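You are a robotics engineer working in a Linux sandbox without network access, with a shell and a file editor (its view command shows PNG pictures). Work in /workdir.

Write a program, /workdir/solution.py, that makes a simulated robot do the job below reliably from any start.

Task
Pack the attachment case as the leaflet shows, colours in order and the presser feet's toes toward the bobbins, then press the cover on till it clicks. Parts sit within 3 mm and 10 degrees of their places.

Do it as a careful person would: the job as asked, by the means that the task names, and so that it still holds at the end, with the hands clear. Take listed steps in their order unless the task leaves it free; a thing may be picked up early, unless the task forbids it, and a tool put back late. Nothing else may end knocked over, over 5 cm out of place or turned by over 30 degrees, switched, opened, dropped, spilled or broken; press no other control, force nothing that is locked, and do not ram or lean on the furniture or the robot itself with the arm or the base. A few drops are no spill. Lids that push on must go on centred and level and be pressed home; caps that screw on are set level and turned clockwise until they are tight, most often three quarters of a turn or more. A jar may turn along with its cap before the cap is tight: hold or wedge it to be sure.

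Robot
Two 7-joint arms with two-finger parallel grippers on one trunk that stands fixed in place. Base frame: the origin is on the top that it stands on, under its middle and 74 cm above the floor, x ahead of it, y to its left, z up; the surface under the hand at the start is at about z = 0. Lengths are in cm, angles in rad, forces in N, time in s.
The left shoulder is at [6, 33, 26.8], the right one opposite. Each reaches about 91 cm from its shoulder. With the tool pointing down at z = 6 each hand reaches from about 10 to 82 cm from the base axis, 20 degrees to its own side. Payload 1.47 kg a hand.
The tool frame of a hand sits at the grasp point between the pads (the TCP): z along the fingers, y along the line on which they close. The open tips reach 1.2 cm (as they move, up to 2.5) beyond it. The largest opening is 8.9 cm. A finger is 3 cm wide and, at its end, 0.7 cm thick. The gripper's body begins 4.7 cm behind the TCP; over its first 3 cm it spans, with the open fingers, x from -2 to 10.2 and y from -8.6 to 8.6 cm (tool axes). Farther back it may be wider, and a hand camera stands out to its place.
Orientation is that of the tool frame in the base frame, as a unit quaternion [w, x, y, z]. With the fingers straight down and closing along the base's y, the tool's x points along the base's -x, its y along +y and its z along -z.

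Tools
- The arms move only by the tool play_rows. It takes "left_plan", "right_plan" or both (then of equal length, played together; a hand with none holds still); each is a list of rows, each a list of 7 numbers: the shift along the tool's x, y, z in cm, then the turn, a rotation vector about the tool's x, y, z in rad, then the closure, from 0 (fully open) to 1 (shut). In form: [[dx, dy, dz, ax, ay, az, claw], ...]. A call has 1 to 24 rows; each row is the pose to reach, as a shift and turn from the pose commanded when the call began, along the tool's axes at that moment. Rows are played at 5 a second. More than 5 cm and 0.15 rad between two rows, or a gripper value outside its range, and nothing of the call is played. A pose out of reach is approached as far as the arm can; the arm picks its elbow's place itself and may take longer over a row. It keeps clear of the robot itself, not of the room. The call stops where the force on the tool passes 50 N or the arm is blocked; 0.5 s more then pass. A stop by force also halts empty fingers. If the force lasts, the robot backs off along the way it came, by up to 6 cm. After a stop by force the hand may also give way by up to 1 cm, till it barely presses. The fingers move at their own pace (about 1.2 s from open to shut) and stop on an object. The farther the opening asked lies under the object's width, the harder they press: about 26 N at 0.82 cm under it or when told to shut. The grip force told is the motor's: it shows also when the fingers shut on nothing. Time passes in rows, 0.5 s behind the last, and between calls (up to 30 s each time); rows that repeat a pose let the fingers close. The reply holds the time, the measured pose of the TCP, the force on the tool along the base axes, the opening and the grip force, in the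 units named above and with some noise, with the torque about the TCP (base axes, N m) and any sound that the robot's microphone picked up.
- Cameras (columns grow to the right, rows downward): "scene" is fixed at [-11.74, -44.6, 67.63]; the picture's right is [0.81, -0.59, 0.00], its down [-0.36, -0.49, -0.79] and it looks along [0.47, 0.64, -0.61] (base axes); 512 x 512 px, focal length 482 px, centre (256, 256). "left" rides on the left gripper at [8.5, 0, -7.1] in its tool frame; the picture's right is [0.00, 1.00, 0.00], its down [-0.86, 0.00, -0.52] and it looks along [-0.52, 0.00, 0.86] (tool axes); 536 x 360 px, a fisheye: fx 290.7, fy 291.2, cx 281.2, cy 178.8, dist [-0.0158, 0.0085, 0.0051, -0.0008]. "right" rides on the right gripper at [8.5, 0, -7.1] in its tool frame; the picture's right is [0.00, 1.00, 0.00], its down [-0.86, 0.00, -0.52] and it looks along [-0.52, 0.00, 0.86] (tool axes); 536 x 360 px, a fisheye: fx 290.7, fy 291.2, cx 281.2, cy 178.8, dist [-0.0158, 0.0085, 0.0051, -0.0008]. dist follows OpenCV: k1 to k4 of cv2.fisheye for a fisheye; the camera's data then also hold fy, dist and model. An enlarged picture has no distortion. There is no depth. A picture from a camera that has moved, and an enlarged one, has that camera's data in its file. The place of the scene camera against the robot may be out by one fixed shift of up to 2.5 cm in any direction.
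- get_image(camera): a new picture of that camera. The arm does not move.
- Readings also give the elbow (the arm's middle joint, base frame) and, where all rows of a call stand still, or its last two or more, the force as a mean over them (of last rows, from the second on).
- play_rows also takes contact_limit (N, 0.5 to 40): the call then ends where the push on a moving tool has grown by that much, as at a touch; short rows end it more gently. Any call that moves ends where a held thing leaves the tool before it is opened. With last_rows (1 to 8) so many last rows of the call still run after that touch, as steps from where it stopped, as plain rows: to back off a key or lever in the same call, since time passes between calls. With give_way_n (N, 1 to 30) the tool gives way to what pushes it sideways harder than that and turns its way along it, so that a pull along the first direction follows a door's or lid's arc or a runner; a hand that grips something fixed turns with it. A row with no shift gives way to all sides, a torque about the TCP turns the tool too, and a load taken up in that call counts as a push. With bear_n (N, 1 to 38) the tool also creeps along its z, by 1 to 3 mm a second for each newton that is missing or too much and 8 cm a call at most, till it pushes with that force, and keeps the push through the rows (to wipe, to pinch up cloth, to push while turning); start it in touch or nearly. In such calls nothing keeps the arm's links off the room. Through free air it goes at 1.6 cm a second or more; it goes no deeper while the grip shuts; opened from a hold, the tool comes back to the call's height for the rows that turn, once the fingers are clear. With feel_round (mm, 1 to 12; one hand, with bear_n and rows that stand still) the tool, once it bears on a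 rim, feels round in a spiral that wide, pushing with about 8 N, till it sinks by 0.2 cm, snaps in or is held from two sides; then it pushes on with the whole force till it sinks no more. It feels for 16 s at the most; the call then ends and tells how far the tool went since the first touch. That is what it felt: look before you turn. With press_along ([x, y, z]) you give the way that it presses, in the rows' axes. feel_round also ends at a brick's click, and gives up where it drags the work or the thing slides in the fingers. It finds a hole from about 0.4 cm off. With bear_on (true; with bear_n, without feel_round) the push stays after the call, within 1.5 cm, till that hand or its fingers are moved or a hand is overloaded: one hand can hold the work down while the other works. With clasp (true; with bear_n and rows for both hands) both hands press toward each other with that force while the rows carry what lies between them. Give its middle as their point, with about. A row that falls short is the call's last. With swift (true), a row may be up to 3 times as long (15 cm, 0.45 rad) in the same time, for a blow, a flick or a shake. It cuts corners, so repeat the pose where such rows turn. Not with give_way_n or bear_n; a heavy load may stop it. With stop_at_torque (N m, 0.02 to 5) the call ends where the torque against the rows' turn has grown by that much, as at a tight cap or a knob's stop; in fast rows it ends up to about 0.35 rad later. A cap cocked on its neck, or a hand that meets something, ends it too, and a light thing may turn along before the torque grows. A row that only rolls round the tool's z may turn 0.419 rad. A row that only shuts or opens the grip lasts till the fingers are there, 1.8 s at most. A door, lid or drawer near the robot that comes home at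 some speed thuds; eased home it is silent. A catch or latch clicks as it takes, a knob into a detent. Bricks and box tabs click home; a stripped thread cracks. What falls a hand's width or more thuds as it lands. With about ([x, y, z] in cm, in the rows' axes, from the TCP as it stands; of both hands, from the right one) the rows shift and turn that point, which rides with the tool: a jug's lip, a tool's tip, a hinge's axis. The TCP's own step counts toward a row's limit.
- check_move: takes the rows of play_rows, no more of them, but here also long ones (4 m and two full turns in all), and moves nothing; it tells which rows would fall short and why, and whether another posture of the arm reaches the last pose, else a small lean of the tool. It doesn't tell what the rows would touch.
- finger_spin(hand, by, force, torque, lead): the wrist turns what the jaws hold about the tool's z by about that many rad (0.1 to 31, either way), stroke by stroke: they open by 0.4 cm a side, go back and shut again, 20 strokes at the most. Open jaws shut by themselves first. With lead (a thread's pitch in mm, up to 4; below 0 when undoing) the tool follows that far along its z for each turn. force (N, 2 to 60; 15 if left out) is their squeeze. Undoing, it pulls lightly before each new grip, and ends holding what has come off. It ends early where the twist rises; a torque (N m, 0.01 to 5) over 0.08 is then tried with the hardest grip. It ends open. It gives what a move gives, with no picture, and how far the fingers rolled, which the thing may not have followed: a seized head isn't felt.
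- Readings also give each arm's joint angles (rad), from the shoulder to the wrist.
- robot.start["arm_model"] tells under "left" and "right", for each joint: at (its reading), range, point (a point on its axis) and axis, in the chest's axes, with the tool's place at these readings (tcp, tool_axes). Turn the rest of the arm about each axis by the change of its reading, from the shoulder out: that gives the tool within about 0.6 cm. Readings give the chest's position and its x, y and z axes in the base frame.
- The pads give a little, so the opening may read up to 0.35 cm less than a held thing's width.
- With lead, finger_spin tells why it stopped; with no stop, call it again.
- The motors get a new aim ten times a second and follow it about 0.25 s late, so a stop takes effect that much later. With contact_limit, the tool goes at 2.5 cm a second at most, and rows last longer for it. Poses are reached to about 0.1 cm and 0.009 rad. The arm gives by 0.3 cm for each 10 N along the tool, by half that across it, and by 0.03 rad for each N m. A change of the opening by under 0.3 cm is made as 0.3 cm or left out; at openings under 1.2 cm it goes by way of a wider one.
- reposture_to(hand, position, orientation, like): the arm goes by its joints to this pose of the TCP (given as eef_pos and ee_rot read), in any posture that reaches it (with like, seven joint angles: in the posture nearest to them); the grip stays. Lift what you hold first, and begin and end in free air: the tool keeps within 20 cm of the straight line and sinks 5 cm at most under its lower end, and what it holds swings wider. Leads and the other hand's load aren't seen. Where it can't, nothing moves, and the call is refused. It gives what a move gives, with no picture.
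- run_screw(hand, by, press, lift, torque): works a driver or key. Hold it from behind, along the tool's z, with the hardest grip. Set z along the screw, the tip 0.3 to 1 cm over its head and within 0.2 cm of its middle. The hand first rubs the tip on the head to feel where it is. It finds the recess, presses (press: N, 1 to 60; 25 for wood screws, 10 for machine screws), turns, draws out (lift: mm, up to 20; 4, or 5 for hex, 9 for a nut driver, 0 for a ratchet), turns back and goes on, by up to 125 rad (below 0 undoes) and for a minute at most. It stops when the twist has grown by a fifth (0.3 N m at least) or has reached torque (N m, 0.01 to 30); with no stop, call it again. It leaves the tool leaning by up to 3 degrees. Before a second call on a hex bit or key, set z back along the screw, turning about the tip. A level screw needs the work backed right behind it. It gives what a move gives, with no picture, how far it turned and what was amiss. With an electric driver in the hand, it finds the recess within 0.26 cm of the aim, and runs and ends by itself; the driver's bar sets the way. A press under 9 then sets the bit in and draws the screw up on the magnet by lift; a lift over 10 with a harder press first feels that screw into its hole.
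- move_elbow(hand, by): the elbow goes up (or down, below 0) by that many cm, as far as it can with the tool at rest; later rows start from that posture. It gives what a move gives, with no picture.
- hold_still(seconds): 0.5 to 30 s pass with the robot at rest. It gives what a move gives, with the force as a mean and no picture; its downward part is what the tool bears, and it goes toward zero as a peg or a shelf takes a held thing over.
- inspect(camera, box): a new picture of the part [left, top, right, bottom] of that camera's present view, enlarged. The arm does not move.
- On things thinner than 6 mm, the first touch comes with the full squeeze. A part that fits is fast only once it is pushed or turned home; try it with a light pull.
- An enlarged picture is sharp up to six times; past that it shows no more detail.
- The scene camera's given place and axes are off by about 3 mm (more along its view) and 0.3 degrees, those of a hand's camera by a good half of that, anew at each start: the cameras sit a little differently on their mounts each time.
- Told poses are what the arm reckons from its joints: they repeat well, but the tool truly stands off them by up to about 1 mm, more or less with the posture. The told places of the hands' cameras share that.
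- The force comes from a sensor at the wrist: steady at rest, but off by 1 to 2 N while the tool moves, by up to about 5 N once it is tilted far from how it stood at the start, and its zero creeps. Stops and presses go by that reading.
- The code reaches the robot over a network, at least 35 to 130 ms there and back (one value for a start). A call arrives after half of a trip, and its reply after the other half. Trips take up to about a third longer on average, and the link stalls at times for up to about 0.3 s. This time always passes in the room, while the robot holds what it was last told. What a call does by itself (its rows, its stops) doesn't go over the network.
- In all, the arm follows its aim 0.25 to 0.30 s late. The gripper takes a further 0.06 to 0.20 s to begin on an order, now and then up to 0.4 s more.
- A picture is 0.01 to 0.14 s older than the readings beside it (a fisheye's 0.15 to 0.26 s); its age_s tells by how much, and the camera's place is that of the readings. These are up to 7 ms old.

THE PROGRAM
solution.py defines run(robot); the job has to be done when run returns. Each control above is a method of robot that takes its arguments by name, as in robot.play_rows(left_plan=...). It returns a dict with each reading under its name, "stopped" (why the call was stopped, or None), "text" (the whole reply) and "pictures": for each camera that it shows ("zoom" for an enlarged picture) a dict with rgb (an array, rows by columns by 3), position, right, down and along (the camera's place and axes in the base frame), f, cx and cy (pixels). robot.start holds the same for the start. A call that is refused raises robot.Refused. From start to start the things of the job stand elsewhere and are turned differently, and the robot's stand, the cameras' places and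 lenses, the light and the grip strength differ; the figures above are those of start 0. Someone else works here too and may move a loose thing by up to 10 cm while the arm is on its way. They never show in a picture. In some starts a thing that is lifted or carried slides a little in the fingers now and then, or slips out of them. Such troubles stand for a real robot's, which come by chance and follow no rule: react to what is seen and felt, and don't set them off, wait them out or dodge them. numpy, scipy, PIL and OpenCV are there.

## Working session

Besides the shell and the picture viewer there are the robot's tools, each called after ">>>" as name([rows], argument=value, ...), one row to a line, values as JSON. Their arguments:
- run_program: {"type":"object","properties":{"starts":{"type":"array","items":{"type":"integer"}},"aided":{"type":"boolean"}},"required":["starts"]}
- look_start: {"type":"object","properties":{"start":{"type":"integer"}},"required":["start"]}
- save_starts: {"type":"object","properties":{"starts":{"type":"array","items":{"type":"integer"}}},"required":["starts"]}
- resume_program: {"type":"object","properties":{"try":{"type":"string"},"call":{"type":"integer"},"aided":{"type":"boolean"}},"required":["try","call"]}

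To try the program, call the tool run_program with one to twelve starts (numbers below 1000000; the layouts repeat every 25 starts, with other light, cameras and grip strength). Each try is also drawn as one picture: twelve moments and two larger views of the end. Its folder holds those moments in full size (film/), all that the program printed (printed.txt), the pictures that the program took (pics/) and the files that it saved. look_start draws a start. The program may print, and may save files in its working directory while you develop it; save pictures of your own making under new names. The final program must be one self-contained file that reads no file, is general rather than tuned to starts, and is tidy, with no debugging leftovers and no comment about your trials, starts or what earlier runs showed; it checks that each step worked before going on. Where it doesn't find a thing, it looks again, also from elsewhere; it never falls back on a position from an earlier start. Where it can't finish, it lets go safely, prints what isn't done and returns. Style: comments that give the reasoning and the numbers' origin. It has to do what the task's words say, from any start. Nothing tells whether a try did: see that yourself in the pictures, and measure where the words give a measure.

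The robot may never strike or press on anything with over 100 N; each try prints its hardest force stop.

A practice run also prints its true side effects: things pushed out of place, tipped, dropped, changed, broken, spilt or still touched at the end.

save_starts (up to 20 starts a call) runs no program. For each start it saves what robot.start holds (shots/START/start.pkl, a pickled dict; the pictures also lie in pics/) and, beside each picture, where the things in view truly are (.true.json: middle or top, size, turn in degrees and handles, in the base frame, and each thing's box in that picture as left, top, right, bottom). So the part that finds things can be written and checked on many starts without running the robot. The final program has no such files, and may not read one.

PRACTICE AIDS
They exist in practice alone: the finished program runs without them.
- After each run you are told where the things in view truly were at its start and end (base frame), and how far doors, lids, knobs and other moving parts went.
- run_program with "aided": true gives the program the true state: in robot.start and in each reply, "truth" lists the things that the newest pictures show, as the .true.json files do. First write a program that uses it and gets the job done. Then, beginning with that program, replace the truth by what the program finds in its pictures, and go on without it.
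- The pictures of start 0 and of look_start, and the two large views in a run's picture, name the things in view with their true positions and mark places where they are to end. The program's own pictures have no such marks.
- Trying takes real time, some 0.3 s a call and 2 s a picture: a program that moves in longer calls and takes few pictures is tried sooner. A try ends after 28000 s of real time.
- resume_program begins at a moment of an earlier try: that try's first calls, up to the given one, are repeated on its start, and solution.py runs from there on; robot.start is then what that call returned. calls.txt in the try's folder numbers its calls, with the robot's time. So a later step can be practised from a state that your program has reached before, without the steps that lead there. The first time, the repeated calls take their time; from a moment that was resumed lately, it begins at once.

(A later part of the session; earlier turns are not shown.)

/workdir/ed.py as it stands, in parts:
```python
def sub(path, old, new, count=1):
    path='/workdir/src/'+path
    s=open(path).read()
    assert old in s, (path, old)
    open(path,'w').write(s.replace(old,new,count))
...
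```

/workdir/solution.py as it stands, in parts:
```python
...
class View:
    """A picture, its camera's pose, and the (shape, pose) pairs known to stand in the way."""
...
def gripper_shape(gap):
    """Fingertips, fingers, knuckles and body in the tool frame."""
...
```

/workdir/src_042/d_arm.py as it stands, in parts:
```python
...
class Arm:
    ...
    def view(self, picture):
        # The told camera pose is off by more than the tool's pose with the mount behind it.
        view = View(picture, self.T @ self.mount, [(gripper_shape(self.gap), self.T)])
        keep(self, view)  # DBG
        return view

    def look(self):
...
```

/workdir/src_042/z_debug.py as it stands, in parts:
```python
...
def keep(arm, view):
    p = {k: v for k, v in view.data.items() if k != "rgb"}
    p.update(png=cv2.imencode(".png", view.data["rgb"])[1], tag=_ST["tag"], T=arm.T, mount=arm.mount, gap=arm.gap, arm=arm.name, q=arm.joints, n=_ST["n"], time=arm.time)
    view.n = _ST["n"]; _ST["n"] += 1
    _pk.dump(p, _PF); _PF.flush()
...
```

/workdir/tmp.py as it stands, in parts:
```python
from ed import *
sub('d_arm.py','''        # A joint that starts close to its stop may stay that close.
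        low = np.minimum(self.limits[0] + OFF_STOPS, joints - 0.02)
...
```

```bash
cd /workdir && s=$(grep -n "^class Chart" solution.py | cut -d: -f1) && e=$(grep -n "^# Keeping track of where everything is" solution.py | cut -d: -f1) && sed -n "$((s+27)),$((e-2))p" solution.py
```

```text
            # These spreads are some three times the grain's and the soft shadows'.
            odd = norm((self.tint - around) / (0.05, 0.08, 0.17))
            bare &= odd < 1
        return odd, weight

    def empty_at(self, point):
        near = norm(self.points[..., :2] - point[:2]) < 1.2
        return (self.table & (self.oddness[0] < 0.7))[near].all()

    def specks(self, known):
        """Where something of a part's size lies on the table, other than the known (shape, pose) pairs."""
        odd, weight = self.oddness
        foreign = ((odd > 1) | (weight < 0.02) | ~self.seen).astype(np.uint8)
        foreign = cv2.morphologyEx(foreign, cv2.MORPH_CLOSE, disc(0.5))
        # What holds a disc of 6 cm is too large for a part.
        explained = cv2.dilate(opened(foreign, 3.0).astype(np.uint8), disc(0.5)) > 0
        for shape, T in known:
            explained |= self.laid_out(silhouette(shape, T, self.view, 0.6)) > 0.5
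        strength = blurred(np.clip(odd - 0.6, 0, 1.5) * ~explained * self.seen, 0.7)
        return [point for point in peaks(self.points, strength, 0.3) if weight[cell_of(point)] > 0.15]

    def main_table(self):
        """The points of the largest stretch of bare table."""
        _, labels = cv2.connectedComponents(opened(self.table, 2.0).astype(np.uint8))
        sizes = np.bincount(labels[labels > 0], minlength=2)
        return self.points[labels == sizes[1:].argmax() + 1]


def match(evidence, weights, size, yaws):
    """Score and pose at which a pattern of weights(x, y) suits a map best; a full match scores 1."""
    n = round(size / CELL)
    x, y = np.mgrid[-n:n + 1, -n:n + 1] * CELL
    found = []
    for yaw in yaws:
        c, s = np.cos(yaw), np.sin(yaw)
        pattern = weights(c * x + s * y, c * y - s * x).astype(np.float32)
        pattern /= abs(pattern).sum()
        score = cv2.filter2D(evidence.astype(np.float32), -1, pattern, borderType=cv2.BORDER_CONSTANT)
        i, j = np.unravel_index(score.argmax(), CELLS)
        found.append((score[i, j], upright(*CORNER + np.array([i, j]) * CELL, 0, yaw)))
    return max(found, key=first)


def within(x, y, width, length):
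    return (abs(x) < width / 2) & (abs(y) < length / 2)


def spot_case(view, parts):
    """Score and rough pose of the case: dark foam on lighter table, broken by its pockets."""
    def weights(x, y):
        local = np.dstack([x, y, np.full_like(x, 1.8)])
        pockets = np.any([p.shape.distance(apply(inverse(p.seat), local)) < 0 for p in parts if not p.on_peg], 0)
        return 2.0 * within(x, y, 21, 14.6) - within(x, y, 24, 17.6) - 2.0 * pockets

    chart = Chart(view, FOAM_TOP)
    dark = np.clip((chart.green[2] - 0.35 - chart.tint[..., 2]) / 0.2, -1, 1) * chart.seen
    return match(dark, weights, 15, np.arange(72) * PI / 36)


def spot_cover(view):
    """Score and rough pose of the cover: a bar 0.6 bluer than the table, amid a shell 0.1 bluer."""
    def weights(x, y):
        return 6.0 * within(x, y, 7, 1.6) - (within(x, y, 12, 9) & ~within(x, y, 9, 4))

    chart = Chart(view, 6.5)
    _, blue, bright = np.moveaxis(blurred(chart.tint - chart.green, 0.3), -1, 0)
    evidence = 1.0 * (blue > 0.3) - ((abs(blue - 0.11) < 0.07) & (bright > -0.4))
    return match(evidence * chart.seen, weights, 8, np.arange(24) * PI / 24)


def spot_leaflet(charts, where):
    """Score and pose of the leaflet, from the line on which its face meets the table."""
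    def weights(x, y):
        return (1.0 * within(x, y - 1.25, 42, 2) - within(x, y + 1.25, 42, 2)
                - 4.0 * within(abs(x) - 23, y - 1.25, 3, 2))

    paper = [c.seen & ~c.table & (c.tint[..., 2] > c.green[2] - 0.25) for c in charts]
    evidence = sum(1.0 * p - c.table for p, c in zip(paper, charts)) / np.maximum(sum(c.seen for c in charts), 1)
    score, T = match(evidence * where, weights, 26, np.arange(144) * PI / 72)
    for reach in (1.5, 0.6):
        T = fit(leaflet_shape(), T, [chart.view for chart in charts], (0.5, 0.3, 0.01, 1e-4, 1e-4, 0.01), reach)
    return score, T


def strays(view, case, parts):
    """Where something lies on the case that is neither foam, pocket, peg nor a packed part."""
    def slab(part, z, more):
        kind, _, _, a, b, _, _ = part.shape.solids[0]
        shape = Shape(1)
        shape.solids.append((kind, 0, 0, a + more, b + more, z, z))
        return silhouette(shape, case @ part.seat, view)

    top, peg = Shape(1), Shape(1)
    top.box(0, 0, 19.2, 12.8, FOAM_TOP, FOAM_TOP)
    peg.cone(0, 0, 0.45, 0.45, 0, 1.1)
    foam, depth = silhouette(top, case, view), FOAM_TOP - POCKET_FLOOR
    floors, free = np.zeros_like(foam), np.ones_like(foam)
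    for part in parts:
        if part.packed:
            free &= ~silhouette(part.shape, case @ part.seat, view, 0.25)
        if part.on_peg:
            foam &= ~silhouette(peg, case @ part.seat, view)
        else:
            foam &= ~slab(part, depth, 0.25)
            floors |= slab(part, 0, -0.1) & slab(part, depth, -0.1)
    tint, odd = tints(view.smooth), np.zeros(foam.shape, np.float32)
    # The spreads are three times the grain's, which is coarser on the dark foam.
    for region, spread in ((foam & free, (0.1, 0.2, 0.45)), (floors & free, (0.08, 0.14, 0.5))):
        if region.any():
            odd[region] = np.clip(norm((tint[region] - np.median(tint[region], 0)) / spread) - 0.7, 0, 1)
    chart = Chart(view, FOAM_TOP + 0.6)
    odd = chart.laid_out(cv2.GaussianBlur(odd, (0, 0), 0.6 * view.scale_at(case[:3, 3])))
    return peaks(chart.points, odd * chart.seen, 0.15)


def floor_pattern(part, seat, view):
    """What is left of the tints on the floor of a part's pocket, as far as that would show, without its shading."""
    half = np.array(part.shape.solids[0][3:5]) - 0.25
    grid = np.mgrid[-1:1:20j, -1:1:20j].reshape(2, -1).T
    floor = np.c_[grid * half, np.zeros(len(grid))]
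    sight = apply(inverse(seat), view.eye) - floor
    rim = floor + (FOAM_TOP - POCKET_FLOOR + 0.05) * sight / sight[:, 2:]
    spread = np.linalg.norm([grid, rim[:, :2] / half], 2 if part.round else np.inf, axis=2).max(0)
    shows, uv = (spread <= 1) & view.sees(apply(seat, rim)), view.pixels(apply(seat, floor))
    if shows.sum() < 30 or not view.inside(uv).all():
        return np.zeros((0, 3))
    x, y = grid[shows].T
    shading = np.c_[np.ones_like(x), x, y, x * x, x * y, y * y]
    tint = tints(view.sample(uv[None, shows])[0])
    return tint - shading @ np.linalg.lstsq(shading, tint, rcond=None)[0]


def fills_pocket(part, seat, views):
    """Whether something is in a part's pocket. Empty, its rim and shadows would pass for many of the part's edges."""
    # Bobbins have no pocket; the oil bottle is as smooth as the floor, but too tall to be mistaken for it.
    if part.round and part.hue is not None:
        return True
    pattern = np.vstack([np.zeros((1, 3))] + [floor_pattern(part, seat, view) for view in views])
    # A bare floor's grain leaves up to 0.07; slots, latches and letters leave 0.11 and more.
    return norm(pattern.std(0)) > 0.09


def hued(view, hue):
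    """The pixels within 28 degrees of a hue; for None, those of bare metal or black."""
    h, saturation, value = cv2.split(cv2.cvtColor(view.smooth / 255, cv2.COLOR_RGB2HSV))
    # Table and metal stay under 0.2 of saturation, the coloured parts over 0.3; black is too grainy to tell.
    coloured = (saturation > 0.25) & (value > 0.12)
    return ~coloured if hue is None else coloured & (abs((h - hue + 180) % 360 - 180) < 28)


def merit(part, T, view):
    """How well a picture shows a part at T: the support of its edges, if it has the right colour."""
    covered = silhouette(part.shape, T, view)
    share = hued(view, part.hue)[covered].mean() if covered.any() else 0
    return support(part.shape, T, view) * min(1, share / (0.85 if part.hue is None else 0.15)) ** 2


def lettering_suits(part, T, view):
    """Whether a pack shows letters on its top and on no other long face; its edges don't tell the faces apart."""
    half, along = np.ptp(part.shape.bounds, axis=0) / 2, np.linspace(-1.7, 1.7, 70)[:, None] * EX
    for face in (EZ, -EZ, EY, -EY):
        line = apply(T, part.middle + face * half + along)
        seen = view.sees(line)
        if (T[:3, :3] @ face) @ unit(view.eye - line[35]) > 0.3 and seen.sum() > 30:
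            rgb = view.sample(view.pixels(line)[None])[0]
            white = gaussian_filter1d(rgb.min(1) / (rgb.max(1) + 10), 0.7)
            # Along a face's middle the whiteness ripples by 0.08 or more with letters, by about 0.01 without.
            if (abs(white - gaussian_filter1d(white, 6))[seen].mean() > 0.035) != (face[2] > 0):
                return False
    return True


def joint_merit(part, T, views):
    """The mean merit in several pictures; each may be 0.5 mm off, as the told poses are."""
    def in_view(view):
        own = fit(part.shape, T, [view], [0.04] * 3 + [1e-3] * 3, 0.06)
        return merit(part, own, view) * (0.6 if part.lettered and not lettering_suits(part, own, view) else 1)

    return np.mean([in_view(view) for view in views])


def locate(part, view, rough, span):
    """Merit and pose of a part that rests as at rough, but up to span away and, if it stands, turned any way."""
    def spun(T, yaws):
        return [turned(T, apply(T, part.middle), yaw * EZ) for yaw in yaws]

    stands = lean_of(rough) < 0.06
    coarse = np.arange(0, max(part.alike, 0.1) - 0.01, PI / 12) if stands else [0]
    fine = np.linspace(-0.15, 0.15, 7) if part.alike or not stands else [0]
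    spread, found = (0.1, 0.1, 0.02, 0.002, 0.002, max(fine) + 0.002), []
    for _, T in scan(part.shape, spun(rough, coarse), view, span, 0.14)[:3]:
        # Long edges outweigh the ends, so the coarse scan may be three of its steps off along a part.
        T = scan(part.shape, spun(T, fine), view, 0.45, 0.05)[0][1]
        T = fit(part.shape, T, [view], spread, 0.06, pose(apply(T, part.middle)))
        found.append((merit(part, T, view), T))
    return max(found, key=first)


@lru_cache(maxsize=None)
def stances(part, propped):
    """The ways a part can lie on a level top: on the faces of its hull or, propped on something, any way up."""
    hull = ConvexHull(part.shape.hull)
    a, b, c = np.moveaxis(hull.points[hull.simplices], 1, 0)
    downs = hull.equations[np.argsort(-norm(np.cross(b - a, c - a))), :3]
    if propped:
        # Steps of the golden angle spread 60 directions evenly over the sphere.
        z, angle = np.linspace(-0.98, 0.98, 60), 2.4 * np.arange(60)
        downs = np.vstack([downs, np.c_[np.sqrt(1 - z * z) * np.cos(angle), np.sqrt(1 - z * z) * np.sin(angle), z]])
    if part.round:
        downs = np.c_[norm(downs[:, :2]), 0 * downs[:, 0], -abs(downs[:, 2]) if part.on_peg else downs[:, 2]]
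    elif part.alike == PI:
        downs = downs * np.where(downs[:, :1] + 0.3 * downs[:, 1:2] < 0, (-1, -1, 1), 1)
    kept = []
    for down in downs:
        if all(down @ other < np.cos(0.25) for other in kept):
            kept.append(down)
    turns = [unit(np.cross(down, -EZ) + 1e-9 * EY) * np.arccos(np.clip(-down[2], -1, 1)) for down in kept]
    poses = [pose(turn=turn) @ pose(-part.middle) for turn in turns]
    return [shifted(T, -part.shape.lowest(T) * EZ) for T in poses]


def tumbled(part, views, near, floor, hints=(), propped=False):
    """Merit and pose of a part that lies as hinted, or any way up within 1.5 cm of near on a floor about that high."""
    starts, found, skin = list(hints), [], part.shape.skin(0.4)
    poses = [[upright(*near[:2], floor, yaw) @ stance for yaw in np.arange(24) * PI / 12]
             for stance in stances(part, propped)]
    for view in views:
        guesses = sum((scan(part.shape, turns, view, 1.5, 0.16)[:2] for turns in poses), [])
        for _, T in sorted(guesses, key=first, reverse=True)[:12]:
            sight = unit(apply(T, part.middle) - view.eye)
            # One picture leaves the distance open, and with it the floor's height; a second one tells it.
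            for other in (other for other in views if other is not view):
                T = scan(part.shape, [T], other, 1.8, 0.1, [sight])[0][1]
            starts.append(T)
    spread = (0.15, 0.15, 0.15 if len(views) > 1 else 0.05, 0.12, 0.12, 0.15)
    for T in starts:
        for reach in (0.2, 0.08):
            T = fit(part.shape, T, views, spread, reach, pose(apply(T, part.middle)))
        # It can't be in the table or in another thing; of the case's foam, the pockets take 0.35 cm away.
        points = apply(T, skin)
        if min([points[:, 2].min()] + [distances(body, points).min() for body in views[0].screens[1:]]) > -0.6:
            found.append((np.mean([support(part.shape, T, view) for view in views]), T))
    best = sorted(found, key=first, reverse=True)[:12]
    return max(((joint_merit(part, T, views), T) for _, T in best), key=first, default=(0.0, pose(near)))


def fallen_cover(cover, views, near):
    """Support and pose of a cover that lies on other things, up to 6 cm from near and 5 cm above the table.

    Its handle is found first, since a tilt hardly changes its look; the far rim then tells the tilt.
    """
    def in_all(T):
        return np.mean([support(cover.shape, T, view) for view in views])

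    handle, found = handle_shape(), []
    poses = [upright(*near[:2], z, yaw) for z in (0.5, 2.5, 4.5) for yaw in np.arange(32) * PI / 32]
    for view, other in (views, views[::-1]):
        for _, T in scan(handle, poses, view, 6, 0.2)[:5]:
            T = scan(handle, [T], other, 3, 0.12, [unit(apply(T, cover.pinch) - view.eye)])[0][1]
            T = fit(handle, T, views, (0.3, 0.3, 0.3, 0.05, 0.15, 0.1), 0.4, T @ pose(cover.pinch))
            tilts = [T @ pose(cover.pinch, (a, b, 0)) @ pose(-cover.pinch)
                     for a in np.linspace(-0.4, 0.4, 11) for b in (-0.12, -0.06, 0, 0.06, 0.12)]
            for _, T in scan(cover.shape, tilts, view, 0.4, 0.2)[:2]:
                T = fit(cover.shape, T, views, (0.2, 0.2, 0.2, 0.05, 0.05, 0.05), 0.4, T @ pose(cover.pinch))
                found.append((in_all(T), T))
    return max(found, key=first)


def refine(shape, rough, view, turn, level=False):
    """Support and pose of a large flat thing within 1.2 cm and turn (rad) of rough; level keeps height and tilt."""
    poses = [rough @ pose(turn=angle * EZ) for angle in np.linspace(-turn, turn, 2 * round(turn / 0.03) + 1)]
    spread = (0.5, 0.5, 0.01, 0.0005, 0.0005, 0.03) if level else (0.5, 0.5, 0.4, 0.01, 0.01, 0.03)
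    starts = [rough] + [T for _, T in scan(shape, poses, view, 1.2, 0.15)[:2]]
    fits = [fit(shape, T, [view], spread, 0.25) for T in starts]
    return max(((support(shape, T, view), T) for T in fits), key=first)
```

```bash
cd /workdir && python - <<'E'
from ed import sub
sub('d_arm.py','''        view = View(picture, self.T @ self.mount, [(gripper_shape(self.gap), self.T)])
        keep(self, view)  # DBG
        return view
''','''        view = View(picture, self.T @ self.mount, [(gripper_shape(self.gap), self.T)])  # DBG
        keep(self, view); return view  # DBG
        return View(picture, self.T @ self.mount, [(gripper_shape(self.gap), self.T)])
''')
E
python build.py final && echo "long lines:" && awk 'length>120' solution.py | wc -l && python t_unused.py; grep -nE "\b(log|tag|keep|trace)\(|_ST|DBG|open\(|pickle|truth" solution.py; echo "--- comments on runs?"; grep -nE "#.*\b(trial|run|runs|starts|earlier|layout|tried|test)\b" solution.py; python -m pyflakes solution.py 2>&1 | head; cp -r src src_044; cp solution.py final_044.py; md5sum solution.py
```

```text
final 2550 lines
long lines:
0
never loaded: {}
687:OFF_STOPS = np.array([0.12, 0.12, 0.12, 0.06, 0.12, 0.12, 0.12])
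767:        low = np.minimum(self.limits[0] + OFF_STOPS, self.joints - 0.02)
768:        high = np.maximum(self.limits[1] - OFF_STOPS, self.joints + 0.02)
1241:    r, g, b = np.moveaxis(np.log(np.asarray(rgb, np.float32) + 3), -1, 0)
--- comments on runs?
945:CELL, CORNER, CELLS = 0.5, np.array([-20, -110]), (240, 440)  # the grid of all maps; x runs down the rows
2107:                # An arm that has failed at this place is tried again only after the other, the more so with that grip.
2145:        # If it has to be moved again, its earlier places were no good.
2194:        # By a wall there may be no room to turn the hand, so the second try starts from the open.
python3.13: No module named pyflakes
d8cb25760c8eed446194712ac754e8de  solution.py
```

>>> run_program(starts=[824,825,826,827,828,829,830,831,832,833,834,835])

```text
start 824: the program ran to its end; ended at 662 s after 439 calls; force stops 0; side effects: none; picture: runs/044_start824/film.png
truly, at the start (base frame, cm): plastic bobbin middle [40.0, -15.1, 0.5], turned -138.0 degrees; plastic bobbin middle [15.0, -4.5, 0.5], turned -113.0 degrees; plastic bobbin middle [37.5, 5.7, 0.5], turned -63.0 degrees; plastic bobbin middle [17.2, -29.2, 0.5], turned 63.0 degrees; bobbin case middle [36.3, -9.4, 0.7], turned -103.0 degrees; bobbin case middle [26.8, -23.6, 0.7], turned 0.0 degrees; zip foot middle [32.1, -33.8, 1.2], turned 172.0 degrees; gliding foot middle [38.1, -21.4, 1.2], turned -64.0 degrees; hemming foot middle [29.4, -6.5, 1.2], turned -35.0 degrees; needle pack middle [23.3, -12.5, 0.8], turned -120.0 degrees; needle pack middle [7.9, -2.4, 0.8], turned -65.0 degrees; oil bottle middle [25.3, -37.8, 2.1], turned 132.0 degrees; seam guide middle [10.7, 6.4, 0.8], turned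 140.0 degrees; clear cover middle [29.1, 37.3, 3.5], turned 115.0 degrees; case leaflet middle [52.4, 11.9, 13.3], turned -91.0 degrees; attachment case middle [26.0, 8.5, 1.3], turned -90.0 degrees
truly, at the end (base frame, cm): plastic bobbin middle [21.5, 16.0, 2.1], turned -140.0 degrees; plastic bobbin middle [21.5, 12.4, 2.1], turned -113.0 degrees; plastic bobbin middle [21.5, 8.8, 2.1], turned 25.0 degrees; plastic bobbin middle [21.5, 5.2, 2.1], turned 63.0 degrees; bobbin case middle [25.7, 1.2, 1.9], turned -90.0 degrees; bobbin case middle [21.7, 1.1, 1.9], turned 91.0 degrees; zip foot middle [25.8, 16.2, 2.4], turned -90.0 degrees; gliding foot middle [25.8, 12.6, 2.4], turned -90.0 degrees; hemming foot middle [25.8, 9.0, 2.4], turned -90.0 degrees; needle pack middle [30.4, 14.9, 2.0], turned -90.0 degrees; needle pack middle [30.4, 8.7, 2.0], turned -90.0 degrees; oil bottle middle [30.0, 1.5, 3.3], turned 132.0 degrees; seam guide middle [25.8, 5.1, 2.0], turned 90.0 degrees; clear cover middle [26.0, 8.5, 4.5], turned 90.0 degrees; winder leaflet middle [32.9, -75.0, 13.3], turned -90.0 degrees
All parts are packed, and the cover has clicked home.

start 825: the program ran to its end; ended at 568 s after 407 calls; force stops 0; side effects: none; picture: runs/044_start825/film.png
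truly, at the start (base frame, cm): plastic bobbin middle [36.2, -18.1, 0.5], turned 48.0 degrees; plastic bobbin middle [29.9, 2.7, 0.5], turned 133.0 degrees; plastic bobbin middle [46.7, 11.9, 0.5], turned -155.0 degrees; plastic bobbin middle [24.0, 1.7, 0.5], turned 100.0 degrees; bobbin case middle [44.3, 5.8, 0.7], turned 122.0 degrees; bobbin case middle [47.4, -13.8, 0.7], turned -128.0 degrees; zip foot middle [17.0, 4.8, 1.2], turned -97.0 degrees; gliding foot middle [46.0, -2.3, 1.2], turned 130.0 degrees; hemming foot middle [24.0, -2.8, 1.2], turned 7.0 degrees; needle pack middle [51.3, 2.5, 0.8], turned -14.0 degrees; needle pack middle [38.4, 3.2, 0.8], turned 155.0 degrees; oil bottle middle [40.4, -5.6, 2.1], turned -32.0 degrees; seam guide middle [58.2, -9.1, 0.8], turned -10.0 degrees; clear cover middle [37.6, 55.6, 3.5], turned -94.0 degrees; attachment case middle [36.0, 23.5, 1.3], turned -90.0 degrees; case leaflet middle [62.3, 29.6, 13.3], turned -90.0 degrees
truly, at the end (base frame, cm): plastic bobbin middle [31.5, 31.0, 2.1], turned 137.0 degrees; plastic bobbin middle [31.5, 27.4, 2.1], turned -137.0 degrees; plastic bobbin middle [31.5, 23.8, 2.1], turned -157.0 degrees; plastic bobbin middle [31.5, 20.2, 2.1], turned 100.0 degrees; bobbin case middle [35.7, 16.1, 1.9], turned 90.0 degrees; bobbin case middle [31.8, 16.1, 1.9], turned -90.0 degrees; zip foot middle [35.8, 31.2, 2.4], turned -89.0 degrees; gliding foot middle [35.9, 27.6, 2.4], turned -90.0 degrees; hemming foot middle [35.8, 23.9, 2.4], turned -90.0 degrees; needle pack middle [40.4, 29.9, 2.0], turned 90.0 degrees; needle pack middle [40.4, 23.7, 2.0], turned -90.0 degrees; oil bottle middle [40.0, 16.5, 3.3], turned -33.0 degrees; seam guide middle [35.8, 20.1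, 2.0], turned 90.0 degrees; clear cover middle [36.0, 23.5, 4.5], turned -90.0 degrees; winder leaflet middle [42.9, -60.0, 13.3], turned -90.0 degrees; scrap tray middle [19.0, -79.5, 1.3], turned -90.0 degrees
All parts are packed, and the cover has clicked home.

start 826: the program ran to its end; ended at 620 s after 430 calls; force stops 0; side effects: none; picture: runs/044_start826/film.png
truly, at the start (base frame, cm): plastic bobbin middle [12.0, 14.7, 0.5], turned -16.0 degrees; plastic bobbin middle [42.0, -3.8, 0.5], turned 59.0 degrees; plastic bobbin middle [20.0, 16.1, 0.5], turned -100.0 degrees; plastic bobbin middle [47.8, 19.9, 0.5], turned -148.0 degrees; bobbin case middle [41.6, -13.8, 0.7], turned -113.0 degrees; bobbin case middle [18.3, -12.7, 0.7], turned -23.0 degrees; zip foot middle [59.0, 4.2, 1.2], turned -93.0 degrees; gliding foot middle [29.4, -6.0, 1.2], turned 90.0 degrees; hemming foot middle [48.7, -12.0, 1.2], turned 22.0 degrees; needle pack middle [39.7, 3.7, 0.8], turned 95.0 degrees; needle pack middle [59.8, -2.9, 0.8], turned -37.0 degrees; oil bottle middle [48.3, 36.5, 2.1], turned -155.0 degrees; seam guide middle [54.5, -16.1, 0.8], turned -164.0 degrees; clear cover middle [26.1, 51.5, 3.5], turned 66.0 degrees; case leaflet middle [61.9, 27.5, 13.3], turned -90.0 degrees; attachment case middle [36.0, 23.5, 1.3], turned -90.0 degrees
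truly, at the end (base frame, cm): plastic bobbin middle [31.4, 31.1, 2.1], turned -24.0 degrees; plastic bobbin middle [31.4, 27.5, 2.1], turned 61.0 degrees; plastic bobbin middle [31.4, 23.8, 2.1], turned -101.0 degrees; plastic bobbin middle [31.4, 20.2, 2.1], turned 125.0 degrees; bobbin case middle [35.6, 16.1, 1.9], turned -90.0 degrees; bobbin case middle [31.6, 16.1, 1.9], turned 90.0 degrees; zip foot middle [35.7, 31.3, 2.4], turned -90.0 degrees; gliding foot middle [35.7, 27.6, 2.4], turned -90.0 degrees; hemming foot middle [35.7, 24.0, 2.4], turned -90.0 degrees; needle pack middle [40.3, 29.9, 2.0], turned 90.0 degrees; needle pack middle [40.3, 23.7, 2.0], turned -90.0 degrees; oil bottle middle [39.9, 16.6, 3.3], turned -155.0 degrees; seam guide middle [35.7, 20.2, 2.0], turned -90.0 degrees; clear cover middle [35.9, 23.5, 4.5], turned 90.0 degrees; winder leaflet middle [42.9, -60.0, 13.3], turned -90.0 degrees; scrap tray middle [19.0, -79.5, 1.3], turned -90.0 degrees
All parts are packed, and the cover has clicked home.

start 827: the program ran to its end; ended at 501 s after 346 calls; force stops 0; side effects: none; picture: runs/044_start827/film.png
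truly, at the start (base frame, cm): plastic bobbin middle [38.4, -17.7, 0.5], turned 54.0 degrees; plastic bobbin middle [46.5, 2.9, 0.5], turned -109.0 degrees; plastic bobbin middle [46.7, -7.3, 0.5], turned -4.0 degrees; plastic bobbin middle [28.1, -2.8, 0.5], turned 155.0 degrees; bobbin case middle [43.5, -18.8, 0.7], turned 61.0 degrees; bobbin case middle [18.2, 12.1, 0.7], turned -58.0 degrees; zip foot middle [24.1, 5.8, 1.2], turned -164.0 degrees; gliding foot middle [43.2, 8.6, 1.2], turned -145.0 degrees; hemming foot middle [36.2, -5.1, 1.2], turned -29.0 degrees; needle pack middle [15.7, 6.0, 0.8], turned 152.0 degrees; needle pack middle [27.8, -19.4, 0.8], turned -168.0 degrees; oil bottle middle [23.0, -10.2, 2.1], turned 140.0 degrees; seam guide middle [56.6, -7.7, 0.8], turned 135.0 degrees; clear cover middle [32.0, 61.5, 3.5], turned -6.0 degrees; case leaflet middle [60.6, 25.4, 13.3], turned -91.0 degrees; attachment case middle [36.0, 23.5, 1.3], turned -90.0 degrees
truly, at the end (base frame, cm): plastic bobbin middle [31.5, 31.0, 2.1], turned 143.0 degrees; plastic bobbin middle [31.5, 27.4, 2.1], turned -23.0 degrees; plastic bobbin middle [31.5, 23.8, 2.1], turned -4.0 degrees; plastic bobbin middle [31.5, 20.2, 2.1], turned 157.0 degrees; bobbin case middle [35.8, 16.1, 1.9], turned 90.0 degrees; bobbin case middle [31.7, 16.1, 1.9], turned -90.0 degrees; zip foot middle [35.9, 31.2, 2.4], turned -90.0 degrees; gliding foot middle [35.9, 27.6, 2.4], turned -90.0 degrees; hemming foot middle [35.8, 24.0, 2.4], turned -90.0 degrees; needle pack middle [40.5, 29.9, 2.0], turned 90.0 degrees; needle pack middle [40.4, 23.7, 2.0], turned -90.0 degrees; oil bottle middle [40.0, 16.5, 3.3], turned -136.0 degrees; seam guide middle [35.8,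 20.0, 2.0], turned 90.0 degrees; clear cover middle [36.0, 23.5, 4.5], turned -90.0 degrees; winder leaflet middle [42.9, -60.0, 13.3], turned -90.0 degrees; scrap tray middle [19.0, -79.5, 1.3], turned -90.0 degrees
oil bottle: it slipped out of the fingers
All parts are packed, and the cover has clicked home.

start 828: the program ran to its end; ended at 719 s after 454 calls; force stops 0; side effects: none; picture: runs/044_start828/film.png
truly, at the start (base frame, cm): plastic bobbin middle [36.8, -36.1, 0.5], turned 25.0 degrees; plastic bobbin middle [40.6, -55.4, 0.5], turned -89.0 degrees; plastic bobbin middle [54.4, -36.9, 0.5], turned -165.0 degrees; bobbin case middle [19.3, -41.0, 0.7], turned 99.0 degrees; bobbin case middle [40.0, -44.4, 0.7], turned 173.0 degrees; zip foot middle [31.5, -38.8, 1.2], turned -19.0 degrees; gliding foot middle [22.7, -34.6, 1.2], turned -65.0 degrees; hemming foot middle [49.5, -34.7, 1.2], turned -122.0 degrees; needle pack middle [33.6, -29.1, 0.8], turned 101.0 degrees; needle pack middle [18.7, -2.3, 0.8], turned -136.0 degrees; oil bottle middle [14.6, -21.0, 2.1], turned -59.0 degrees; seam guide middle [25.5, -50.9, 0.8], turned -115.0 degrees; clear cover middle [20.0, 14.5, 3.5], turned 23.0 degrees; case leaflet middle [52.8, -6.6, 13.3], turned -83.0 degrees; attachment case middle [31.0, -11.5, 1.3], turned -90.0 degrees
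truly, at the end (base frame, cm): plastic bobbin middle [26.5, -4.0, 2.1], turned 96.0 degrees; plastic bobbin middle [26.5, -7.6, 2.1], turned 112.0 degrees; plastic bobbin middle [26.5, -11.2, 2.1], turned 2.0 degrees; plastic bobbin middle [26.5, -14.8, 2.1], turned -74.0 degrees; bobbin case middle [26.7, -18.9, 1.9], turned -90.0 degrees; bobbin case middle [30.7, -18.9, 1.9], turned 90.0 degrees; zip foot middle [30.8, -3.9, 2.4], turned -90.0 degrees; gliding foot middle [30.9, -7.4, 2.4], turned -90.0 degrees; hemming foot middle [30.8, -11.0, 2.4], turned -90.0 degrees; needle pack middle [35.4, -5.1, 2.0], turned -90.0 degrees; needle pack middle [35.4, -11.3, 2.0], turned -90.0 degrees; oil bottle middle [35.1, -18.5, 3.3], turned -59.0 degrees; seam guide middle [30.8, -14.9, 2.0], turned -90.0 degrees; clear cover middle [31.0, -11.5, 4.5], turned -90.0 degrees; winder leaflet middle [37.9, -95.0, 13.3], turned -90.0 degrees; felt washer middle [0.5, -78.2, 1.9], turned -90.0 degrees
red bobbin: the arm fell short of its way
All parts are packed, and the cover has clicked home.

start 829: the program ran to its end; ended at 530 s after 375 calls; force stops 0; side effects: none; picture: runs/044_start829/film.png
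truly, at the start (base frame, cm): plastic bobbin middle [33.9, -25.1, 0.5], turned 24.0 degrees; plastic bobbin middle [12.7, 4.4, 0.5], turned -13.0 degrees; plastic bobbin middle [25.8, -3.2, 0.5], turned 74.0 degrees; plastic bobbin middle [21.1, -9.1, 0.5], turned 165.0 degrees; bobbin case middle [38.6, -0.5, 0.7], turned 42.0 degrees; bobbin case middle [13.8, 9.4, 0.7], turned -132.0 degrees; zip foot middle [44.4, 2.8, 1.2], turned -2.0 degrees; gliding foot middle [43.7, 24.9, 1.2], turned -29.0 degrees; hemming foot middle [41.0, -9.5, 1.2], turned -149.0 degrees; needle pack middle [48.7, -12.9, 0.8], turned -1.0 degrees; needle pack middle [40.1, -23.6, 0.8], turned -35.0 degrees; oil bottle middle [26.6, -10.7, 2.1], turned 95.0 degrees; seam guide middle [56.2, -4.4, 0.8], turned -111.0 degrees; clear cover middle [30.4, 47.4, 3.5], turned 42.0 degrees; case leaflet middle [56.9, 22.5, 13.3], turned -90.0 degrees; attachment case middle [31.0, 18.5, 1.3], turned -90.0 degrees
truly, at the end (base frame, cm): plastic bobbin middle [26.5, 26.1, 2.1], turned 114.0 degrees; plastic bobbin middle [26.4, 22.4, 2.1], turned 32.0 degrees; plastic bobbin middle [26.5, 18.8, 2.1], turned 66.0 degrees; plastic bobbin middle [26.5, 15.3, 2.1], turned -106.0 degrees; bobbin case middle [30.7, 11.2, 1.9], turned 90.0 degrees; bobbin case middle [26.7, 11.2, 1.9], turned -90.0 degrees; zip foot middle [30.7, 26.3, 2.4], turned -90.0 degrees; gliding foot middle [30.8, 22.7, 2.4], turned -90.0 degrees; hemming foot middle [30.7, 19.0, 2.4], turned -90.0 degrees; needle pack middle [35.3, 25.0, 2.0], turned 90.0 degrees; needle pack middle [35.3, 18.8, 2.0], turned -90.0 degrees; oil bottle middle [35.0, 11.5, 3.3], turned 95.0 degrees; seam guide middle [30.8, 15.1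, 2.0], turned -90.0 degrees; clear cover middle [31.0, 18.5, 4.5], turned -90.0 degrees; winder leaflet middle [37.9, -65.0, 13.3], turned -90.0 degrees; scrap tray middle [14.0, -84.5, 1.3], turned -90.0 degrees
yellow bobbin: it is not where it was
All parts are packed, and the cover has clicked home.

start 830: the program ran to its end; ended at 610 s after 427 calls; force stops 0; side effects: none; picture: runs/044_start830/film.png
truly, at the start (base frame, cm): plastic bobbin middle [36.0, 9.6, 0.5], turned -140.0 degrees; plastic bobbin middle [20.2, -8.5, 0.5], turned 111.0 degrees; plastic bobbin middle [12.1, 16.9, 0.5], turned -33.0 degrees; plastic bobbin middle [19.4, -14.1, 0.5], turned -69.0 degrees; bobbin case middle [22.6, 4.1, 0.7], turned -24.0 degrees; bobbin case middle [12.3, -7.6, 0.7], turned -60.0 degrees; zip foot middle [46.0, -6.2, 1.2], turned 56.0 degrees; gliding foot middle [27.9, -12.0, 1.2], turned 78.0 degrees; hemming foot middle [14.5, 4.5, 1.2], turned -55.0 degrees; needle pack middle [51.8, -11.1, 0.8], turned 46.0 degrees; needle pack middle [41.5, 0.5, 0.8], turned 145.0 degrees; oil bottle middle [44.1, -18.0, 2.1], turned 164.0 degrees; seam guide middle [52.2, 1.1, 0.8], turned 157.0 degrees; clear cover middle [18.0, 56.0, 3.5], turned 24.0 degrees; attachment case middle [31.0, 23.5, 1.3], turned -90.0 degrees; case leaflet middle [56.4, 31.2, 13.3], turned -85.0 degrees
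truly, at the end (base frame, cm): plastic bobbin middle [26.4, 31.1, 2.1], turned -128.0 degrees; plastic bobbin middle [26.4, 27.4, 2.1], turned 112.0 degrees; plastic bobbin middle [26.4, 23.9, 2.1], turned -37.0 degrees; plastic bobbin middle [26.4, 20.2, 2.1], turned -68.0 degrees; bobbin case middle [30.6, 16.2, 1.9], turned 90.0 degrees; bobbin case middle [26.6, 16.1, 1.9], turned -90.0 degrees; zip foot middle [30.8, 31.3, 2.4], turned -90.0 degrees; gliding foot middle [30.7, 27.7, 2.4], turned -90.0 degrees; hemming foot middle [30.8, 24.0, 2.4], turned -90.0 degrees; needle pack middle [35.3, 30.0, 2.0], turned 90.0 degrees; needle pack middle [35.3, 23.7, 2.0], turned 90.0 degrees; oil bottle middle [34.9, 16.6, 3.3], turned 165.0 degrees; seam guide middle [30.8, 20.1, 2.0], turned -90.0 degrees; clear cover middle [30.9, 23.6, 4.5], turned -90.0 degrees; winder leaflet middle [37.9, -60.0, 13.3], turned -90.0 degrees; scrap tray middle [14.0, -79.5, 1.3], turned -90.0 degrees
red bobbin: it is not where it was
All parts are packed, and the cover has clicked home.

start 831: the program ran to its end; ended at 723 s after 456 calls; force stops 0; side effects: none; picture: runs/044_start831/film.png
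truly, at the start (base frame, cm): plastic bobbin middle [20.5, -29.7, 0.5], turned -63.0 degrees; plastic bobbin middle [43.0, -11.9, 0.5], turned -100.0 degrees; plastic bobbin middle [40.8, -19.8, 0.5], turned 74.0 degrees; plastic bobbin middle [47.4, -14.5, 0.5], turned -74.0 degrees; bobbin case middle [37.6, -9.7, 0.7], turned -4.0 degrees; bobbin case middle [24.0, -21.1, 0.7], turned 65.0 degrees; zip foot middle [9.8, -4.4, 1.2], turned -120.0 degrees; gliding foot middle [14.4, -14.1, 1.2], turned -160.0 degrees; hemming foot middle [35.8, -23.2, 1.2], turned -85.0 degrees; needle pack middle [30.9, -17.4, 0.8], turned 173.0 degrees; needle pack middle [38.1, 9.8, 0.8], turned 113.0 degrees; oil bottle middle [8.1, -17.4, 2.1], turned 43.0 degrees; seam guide middle [32.1, -7.3, 0.8], turned -75.0 degrees; clear cover middle [27.3, 43.9, 3.5], turned -179.0 degrees; case leaflet middle [51.9, 12.5, 13.3], turned -90.0 degrees; attachment case middle [26.0, 8.5, 1.3], turned -90.0 degrees
truly, at the end (base frame, cm): plastic bobbin middle [21.5, 16.0, 2.1], turned -63.0 degrees; plastic bobbin middle [21.5, 12.4, 2.1], turned -98.0 degrees; plastic bobbin middle [21.5, 8.8, 2.1], turned 68.0 degrees; plastic bobbin middle [21.4, 5.2, 2.1], turned 22.0 degrees; bobbin case middle [25.7, 1.1, 1.9], turned 90.0 degrees; bobbin case middle [21.6, 1.0, 1.9], turned 90.0 degrees; zip foot middle [25.8, 16.2, 2.4], turned -90.0 degrees; gliding foot middle [25.8, 12.5, 2.4], turned -90.0 degrees; hemming foot middle [25.8, 9.0, 2.4], turned -90.0 degrees; needle pack middle [30.4, 14.9, 2.0], turned -90.0 degrees; needle pack middle [30.3, 8.7, 2.0], turned 90.0 degrees; oil bottle middle [30.0, 1.4, 3.3], turned 44.0 degrees; seam guide middle [25.8, 5.1, 2.0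], turned -90.0 degrees; clear cover middle [26.0, 8.5, 4.5], turned 90.0 degrees; winder leaflet middle [32.9, -75.0, 13.3], turned -90.0 degrees
cover: it slipped out of the fingers
cover: it slipped out of the fingers
All parts are packed, and the cover has clicked home.

start 832: the program ran to its end; ended at 789 s after 512 calls; force stops 0; side effects: none; picture: runs/044_start832/film.png
truly, at the start (base frame, cm): plastic bobbin middle [25.2, 23.4, 0.5], turned 85.0 degrees; plastic bobbin middle [48.7, -14.5, 0.5], turned -10.0 degrees; plastic bobbin middle [19.1, 20.6, 0.5], turned 42.0 degrees; plastic bobbin middle [24.1, 10.7, 0.5], turned 81.0 degrees; bobbin case middle [32.1, 0.4, 0.7], turned -168.0 degrees; bobbin case middle [29.5, -13.4, 0.7], turned 93.0 degrees; zip foot middle [19.3, -8.8, 1.2], turned 73.0 degrees; gliding foot middle [63.5, 5.7, 1.2], turned 18.0 degrees; hemming foot middle [25.1, -5.3, 1.2], turned 176.0 degrees; needle pack middle [44.2, 7.3, 0.8], turned 69.0 degrees; needle pack middle [10.9, 9.3, 0.8], turned 63.0 degrees; oil bottle middle [18.8, 25.3, 2.1], turned -78.0 degrees; seam guide middle [63.3, -13.7, 0.8], turned 3.0 degrees; clear cover middle [29.0, 50.5, 3.5], turned -104.0 degrees; attachment case middle [36.0, 23.5, 1.3], turned -90.0 degrees; case leaflet middle [60.3, 32.5, 13.3], turned -85.0 degrees
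truly, at the end (base frame, cm): plastic bobbin middle [31.5, 31.0, 2.1], turned 85.0 degrees; plastic bobbin middle [31.5, 27.4, 2.1], turned 79.0 degrees; plastic bobbin middle [31.5, 23.8, 2.1], turned 40.0 degrees; plastic bobbin middle [31.5, 20.2, 2.1], turned 81.0 degrees; bobbin case middle [31.8, 16.1, 1.9], turned -90.0 degrees; bobbin case middle [35.7, 16.1, 1.9], turned 90.0 degrees; zip foot middle [35.8, 31.1, 2.4], turned -90.0 degrees; gliding foot middle [35.9, 27.5, 2.4], turned -90.0 degrees; hemming foot middle [35.8, 23.9, 2.4], turned -90.0 degrees; needle pack middle [40.5, 29.9, 2.0], turned 90.0 degrees; needle pack middle [40.4, 23.8, 2.0], turned 90.0 degrees; oil bottle middle [40.0, 16.5, 3.3], turned -78.0 degrees; seam guide middle [35.8, 20.2, 2.0], turned 90.0 degrees; clear cover middle [36.0, 23.5, 4.5], turned -90.0 degrees; winder leaflet middle [42.9, -60.0, 13.3], turned -90.0 degrees; scrap tray middle [19.0, -79.5, 1.3], turned -90.0 degrees
gliding foot: it is not where it was
All parts are packed, and the cover has clicked home.

start 833: the program ran to its end; ended at 541 s after 376 calls; force stops 0; side effects: none; picture: runs/044_start833/film.png
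truly, at the start (base frame, cm): plastic bobbin middle [43.7, -12.5, 0.5], turned -18.0 degrees; plastic bobbin middle [28.9, 3.1, 0.5], turned -113.0 degrees; plastic bobbin middle [42.9, 12.2, 0.5], turned -128.0 degrees; plastic bobbin middle [51.7, -6.0, 0.5], turned -72.0 degrees; bobbin case middle [44.1, 1.2, 0.7], turned -83.0 degrees; bobbin case middle [45.9, -7.1, 0.7], turned 112.0 degrees; zip foot middle [54.4, -19.4, 1.2], turned 178.0 degrees; gliding foot middle [37.3, 33.3, 1.2], turned 171.0 degrees; hemming foot middle [57.0, -12.6, 1.2], turned -172.0 degrees; needle pack middle [29.5, -4.5, 0.8], turned 178.0 degrees; needle pack middle [20.2, -7.0, 0.8], turned 131.0 degrees; oil bottle middle [40.4, -4.4, 2.1], turned -87.0 degrees; seam guide middle [43.0, -17.2, 0.8], turned 120.0 degrees; clear cover middle [32.2, 49.7, 3.5], turned 138.0 degrees; case leaflet middle [56.9, 22.5, 13.3], turned -90.0 degrees; attachment case middle [31.0, 18.5, 1.3], turned -90.0 degrees
truly, at the end (base frame, cm): plastic bobbin middle [26.5, 26.0, 2.1], turned -21.0 degrees; plastic bobbin middle [26.5, 22.4, 2.1], turned -113.0 degrees; plastic bobbin middle [26.5, 18.8, 2.1], turned 143.0 degrees; plastic bobbin middle [26.4, 15.2, 2.1], turned 19.0 degrees; bobbin case middle [30.7, 11.1, 1.9], turned -90.0 degrees; bobbin case middle [26.7, 11.2, 1.9], turned 90.0 degrees; zip foot middle [30.8, 26.2, 2.4], turned -90.0 degrees; gliding foot middle [30.7, 22.6, 2.4], turned -90.0 degrees; hemming foot middle [30.8, 19.0, 2.4], turned -90.0 degrees; needle pack middle [35.4, 24.9, 2.0], turned -90.0 degrees; needle pack middle [35.4, 18.8, 2.0], turned 91.0 degrees; oil bottle middle [35.0, 11.5, 3.3], turned -87.0 degrees; seam guide middle [30.8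, 15.1, 2.0], turned -89.0 degrees; clear cover middle [31.0, 18.5, 4.5], turned 90.0 degrees; winder leaflet middle [37.9, -65.0, 13.3], turned -90.0 degrees; scrap tray middle [14.0, -84.5, 1.3], turned -90.0 degrees
All parts are packed, and the cover has clicked home.

start 834: the program ran to its end; ended at 697 s after 447 calls; force stops 0; side effects: none; picture: runs/044_start834/film.png
truly, at the start (base frame, cm): plastic bobbin middle [30.6, -41.2, 0.5], turned -51.0 degrees; plastic bobbin middle [37.7, -3.1, 0.5], turned -25.0 degrees; plastic bobbin middle [14.8, -40.0, 0.5], turned 151.0 degrees; plastic bobbin middle [2.8, -12.7, 0.5], turned 163.0 degrees; bobbin case middle [33.9, -16.6, 0.7], turned 23.0 degrees; bobbin case middle [10.1, -9.7, 0.7], turned 3.0 degrees; zip foot middle [40.9, -30.9, 1.2], turned -124.0 degrees; gliding foot middle [37.7, -12.0, 1.2], turned -131.0 degrees; hemming foot middle [8.6, -17.1, 1.2], turned -14.0 degrees; needle pack middle [29.4, -29.7, 0.8], turned 162.0 degrees; needle pack middle [16.0, -12.3, 0.8], turned 163.0 degrees; oil bottle middle [48.8, -32.5, 2.1], turned 160.0 degrees; seam guide middle [26.8, -18.2, 0.8], turned -166.0 degrees; clear cover middle [28.2, 29.0, 3.5], turned 163.0 degrees; case leaflet middle [52.4, 7.2, 13.3], turned -89.0 degrees; attachment case middle [26.0, 3.5, 1.3], turned -90.0 degrees
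truly, at the end (base frame, cm): plastic bobbin middle [21.5, 11.0, 2.1], turned 39.0 degrees; plastic bobbin middle [21.5, 7.4, 2.1], turned -113.0 degrees; plastic bobbin middle [21.5, 3.7, 2.1], turned -112.0 degrees; plastic bobbin middle [21.5, 0.2, 2.1], turned -112.0 degrees; bobbin case middle [25.7, -4.0, 1.9], turned 90.0 degrees; bobbin case middle [21.7, -4.0, 1.9], turned -90.0 degrees; zip foot middle [25.8, 11.1, 2.4], turned -90.0 degrees; gliding foot middle [25.8, 7.6, 2.4], turned -90.0 degrees; hemming foot middle [25.8, 4.0, 2.4], turned -90.0 degrees; needle pack middle [30.4, 9.9, 2.0], turned -90.0 degrees; needle pack middle [30.4, 3.7, 2.0], turned 90.0 degrees; oil bottle middle [30.1, -3.6, 3.3], turned 160.0 degrees; seam guide middle [25.8, 0.1, 2.0], turned -90.0 degrees; clear cover middle [26.0, 3.5, 4.5], turned 90.0 degrees; winder leaflet middle [32.9, -80.0, 13.3], turned -90.0 degrees
All parts are packed, and the cover has clicked home.

start 835: the program ran to its end; ended at 738 s after 504 calls; force stops 0; side effects: none; picture: runs/044_start835/film.png
truly, at the start (base frame, cm): plastic bobbin middle [31.0, 1.0, 0.5], turned -104.0 degrees; plastic bobbin middle [32.0, 5.3, 0.5], turned -160.0 degrees; plastic bobbin middle [37.1, 37.9, 0.5], turned 65.0 degrees; plastic bobbin middle [21.3, 22.6, 0.5], turned -83.0 degrees; bobbin case middle [15.2, 2.4, 0.7], turned 13.0 degrees; bobbin case middle [21.0, -3.5, 0.7], turned 45.0 degrees; zip foot middle [61.0, -12.2, 1.2], turned 80.0 degrees; gliding foot middle [48.1, 21.6, 1.2], turned -5.0 degrees; hemming foot middle [17.4, 18.1, 1.2], turned -138.0 degrees; needle pack middle [31.5, -6.6, 0.8], turned 36.0 degrees; needle pack middle [43.5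, 7.8, 0.8], turned -50.0 degrees; oil bottle middle [55.4, -4.1, 2.1], turned -169.0 degrees; seam guide middle [17.8, 11.4, 0.8], turned -45.0 degrees; clear cover middle [26.4, 54.3, 3.5], turned -145.0 degrees; case leaflet middle [61.7, 24.4, 13.3], turned -93.0 degrees; attachment case middle [36.0, 23.5, 1.3], turned -90.0 degrees
truly, at the end (base frame, cm): plastic bobbin middle [31.4, 31.0, 2.1], turned -25.0 degrees; plastic bobbin middle [31.5, 27.4, 2.1], turned -159.0 degrees; plastic bobbin middle [31.5, 23.8, 2.1], turned 69.0 degrees; plastic bobbin middle [31.5, 20.2, 2.1], turned -84.0 degrees; bobbin case middle [31.7, 16.1, 1.9], turned 90.0 degrees; bobbin case middle [35.7, 16.2, 1.9], turned 90.0 degrees; zip foot middle [35.8, 31.3, 2.4], turned -90.0 degrees; gliding foot middle [35.7, 27.7, 2.4], turned -90.0 degrees; hemming foot middle [35.8, 24.0, 2.4], turned -90.0 degrees; needle pack middle [40.4, 29.9, 2.0], turned 90.0 degrees; needle pack middle [40.4, 23.7, 2.0], turned -90.0 degrees; oil bottle middle [40.0, 16.5, 3.3], turned -166.0 degrees; seam guide middle [35.8, 20.1, 2.0], turned 90.0 degrees; clear cover middle [36.0, 23.5, 4.5], turned 90.0 degrees; winder leaflet middle [42.9, -60.0, 13.3], turned -90.0 degrees; scrap tray middle [19.0, -79.5, 1.3], turned -90.0 degrees
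red bobbin: it slipped out of the fingers
oil bottle: it is not where it was
All parts are packed, and the cover has clicked home.
```

```bash
cd /workdir && md5sum solution.py final_044.py && ls runs/044_start831 runs/044_start831/film | head -40; ls runs/044_start831/pics | tail -4; cat runs/044_start828/printed.txt; head -c 600 runs/044_start828/calls.txt
```

```text
d8cb25760c8eed446194712ac754e8de  solution.py
d8cb25760c8eed446194712ac754e8de  final_044.py
runs/044_start831:
calls.txt
film
film.png
pics
printed.txt
solution.py

runs/044_start831/film:
00_0s.png
01_34s.png
02_56s.png
03_90s.png
04_131s.png
05_167s.png
06_239s.png
07_300s.png
08_415s.png
09_583s.png
10_647s.png
11_723s.png
489_zoom.json
489_zoom.png
494_zoom.json
494_zoom.png
red bobbin: the arm fell short of its way
All parts are packed, and the cover has clicked home.
1 1.3 s play_rows
2 2.8 s play_rows
3 4.7 s play_rows
4 6.0 s reposture_to
5 7.2 s reposture_to
6 7.4 s check_move
7 10.9 s play_rows
8 11.0 s get_image
9 11.2 s check_move
10 15.9 s play_rows
11 19.2 s play_rows
12 19.3 s get_image
13 19.5 s check_move
14 23.0 s play_rows
15 23.1 s get_image
16 23.8 s inspect
17 24.3 s inspect
18 24.5 s inspect
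19 25.2 s inspect
20 26.5 s inspect
21 27.8 s inspect
22 28.9 s inspect
23 30.7 s inspect
24 31.8 s inspect
25 32.9 s inspect
26 34.0 s inspect
27 35.1 s inspect
28 36.2 s inspect
29 37.4 s inspect
30 39.2 s check_move
31 42.6 s play_rows
32 42.8 s get
```

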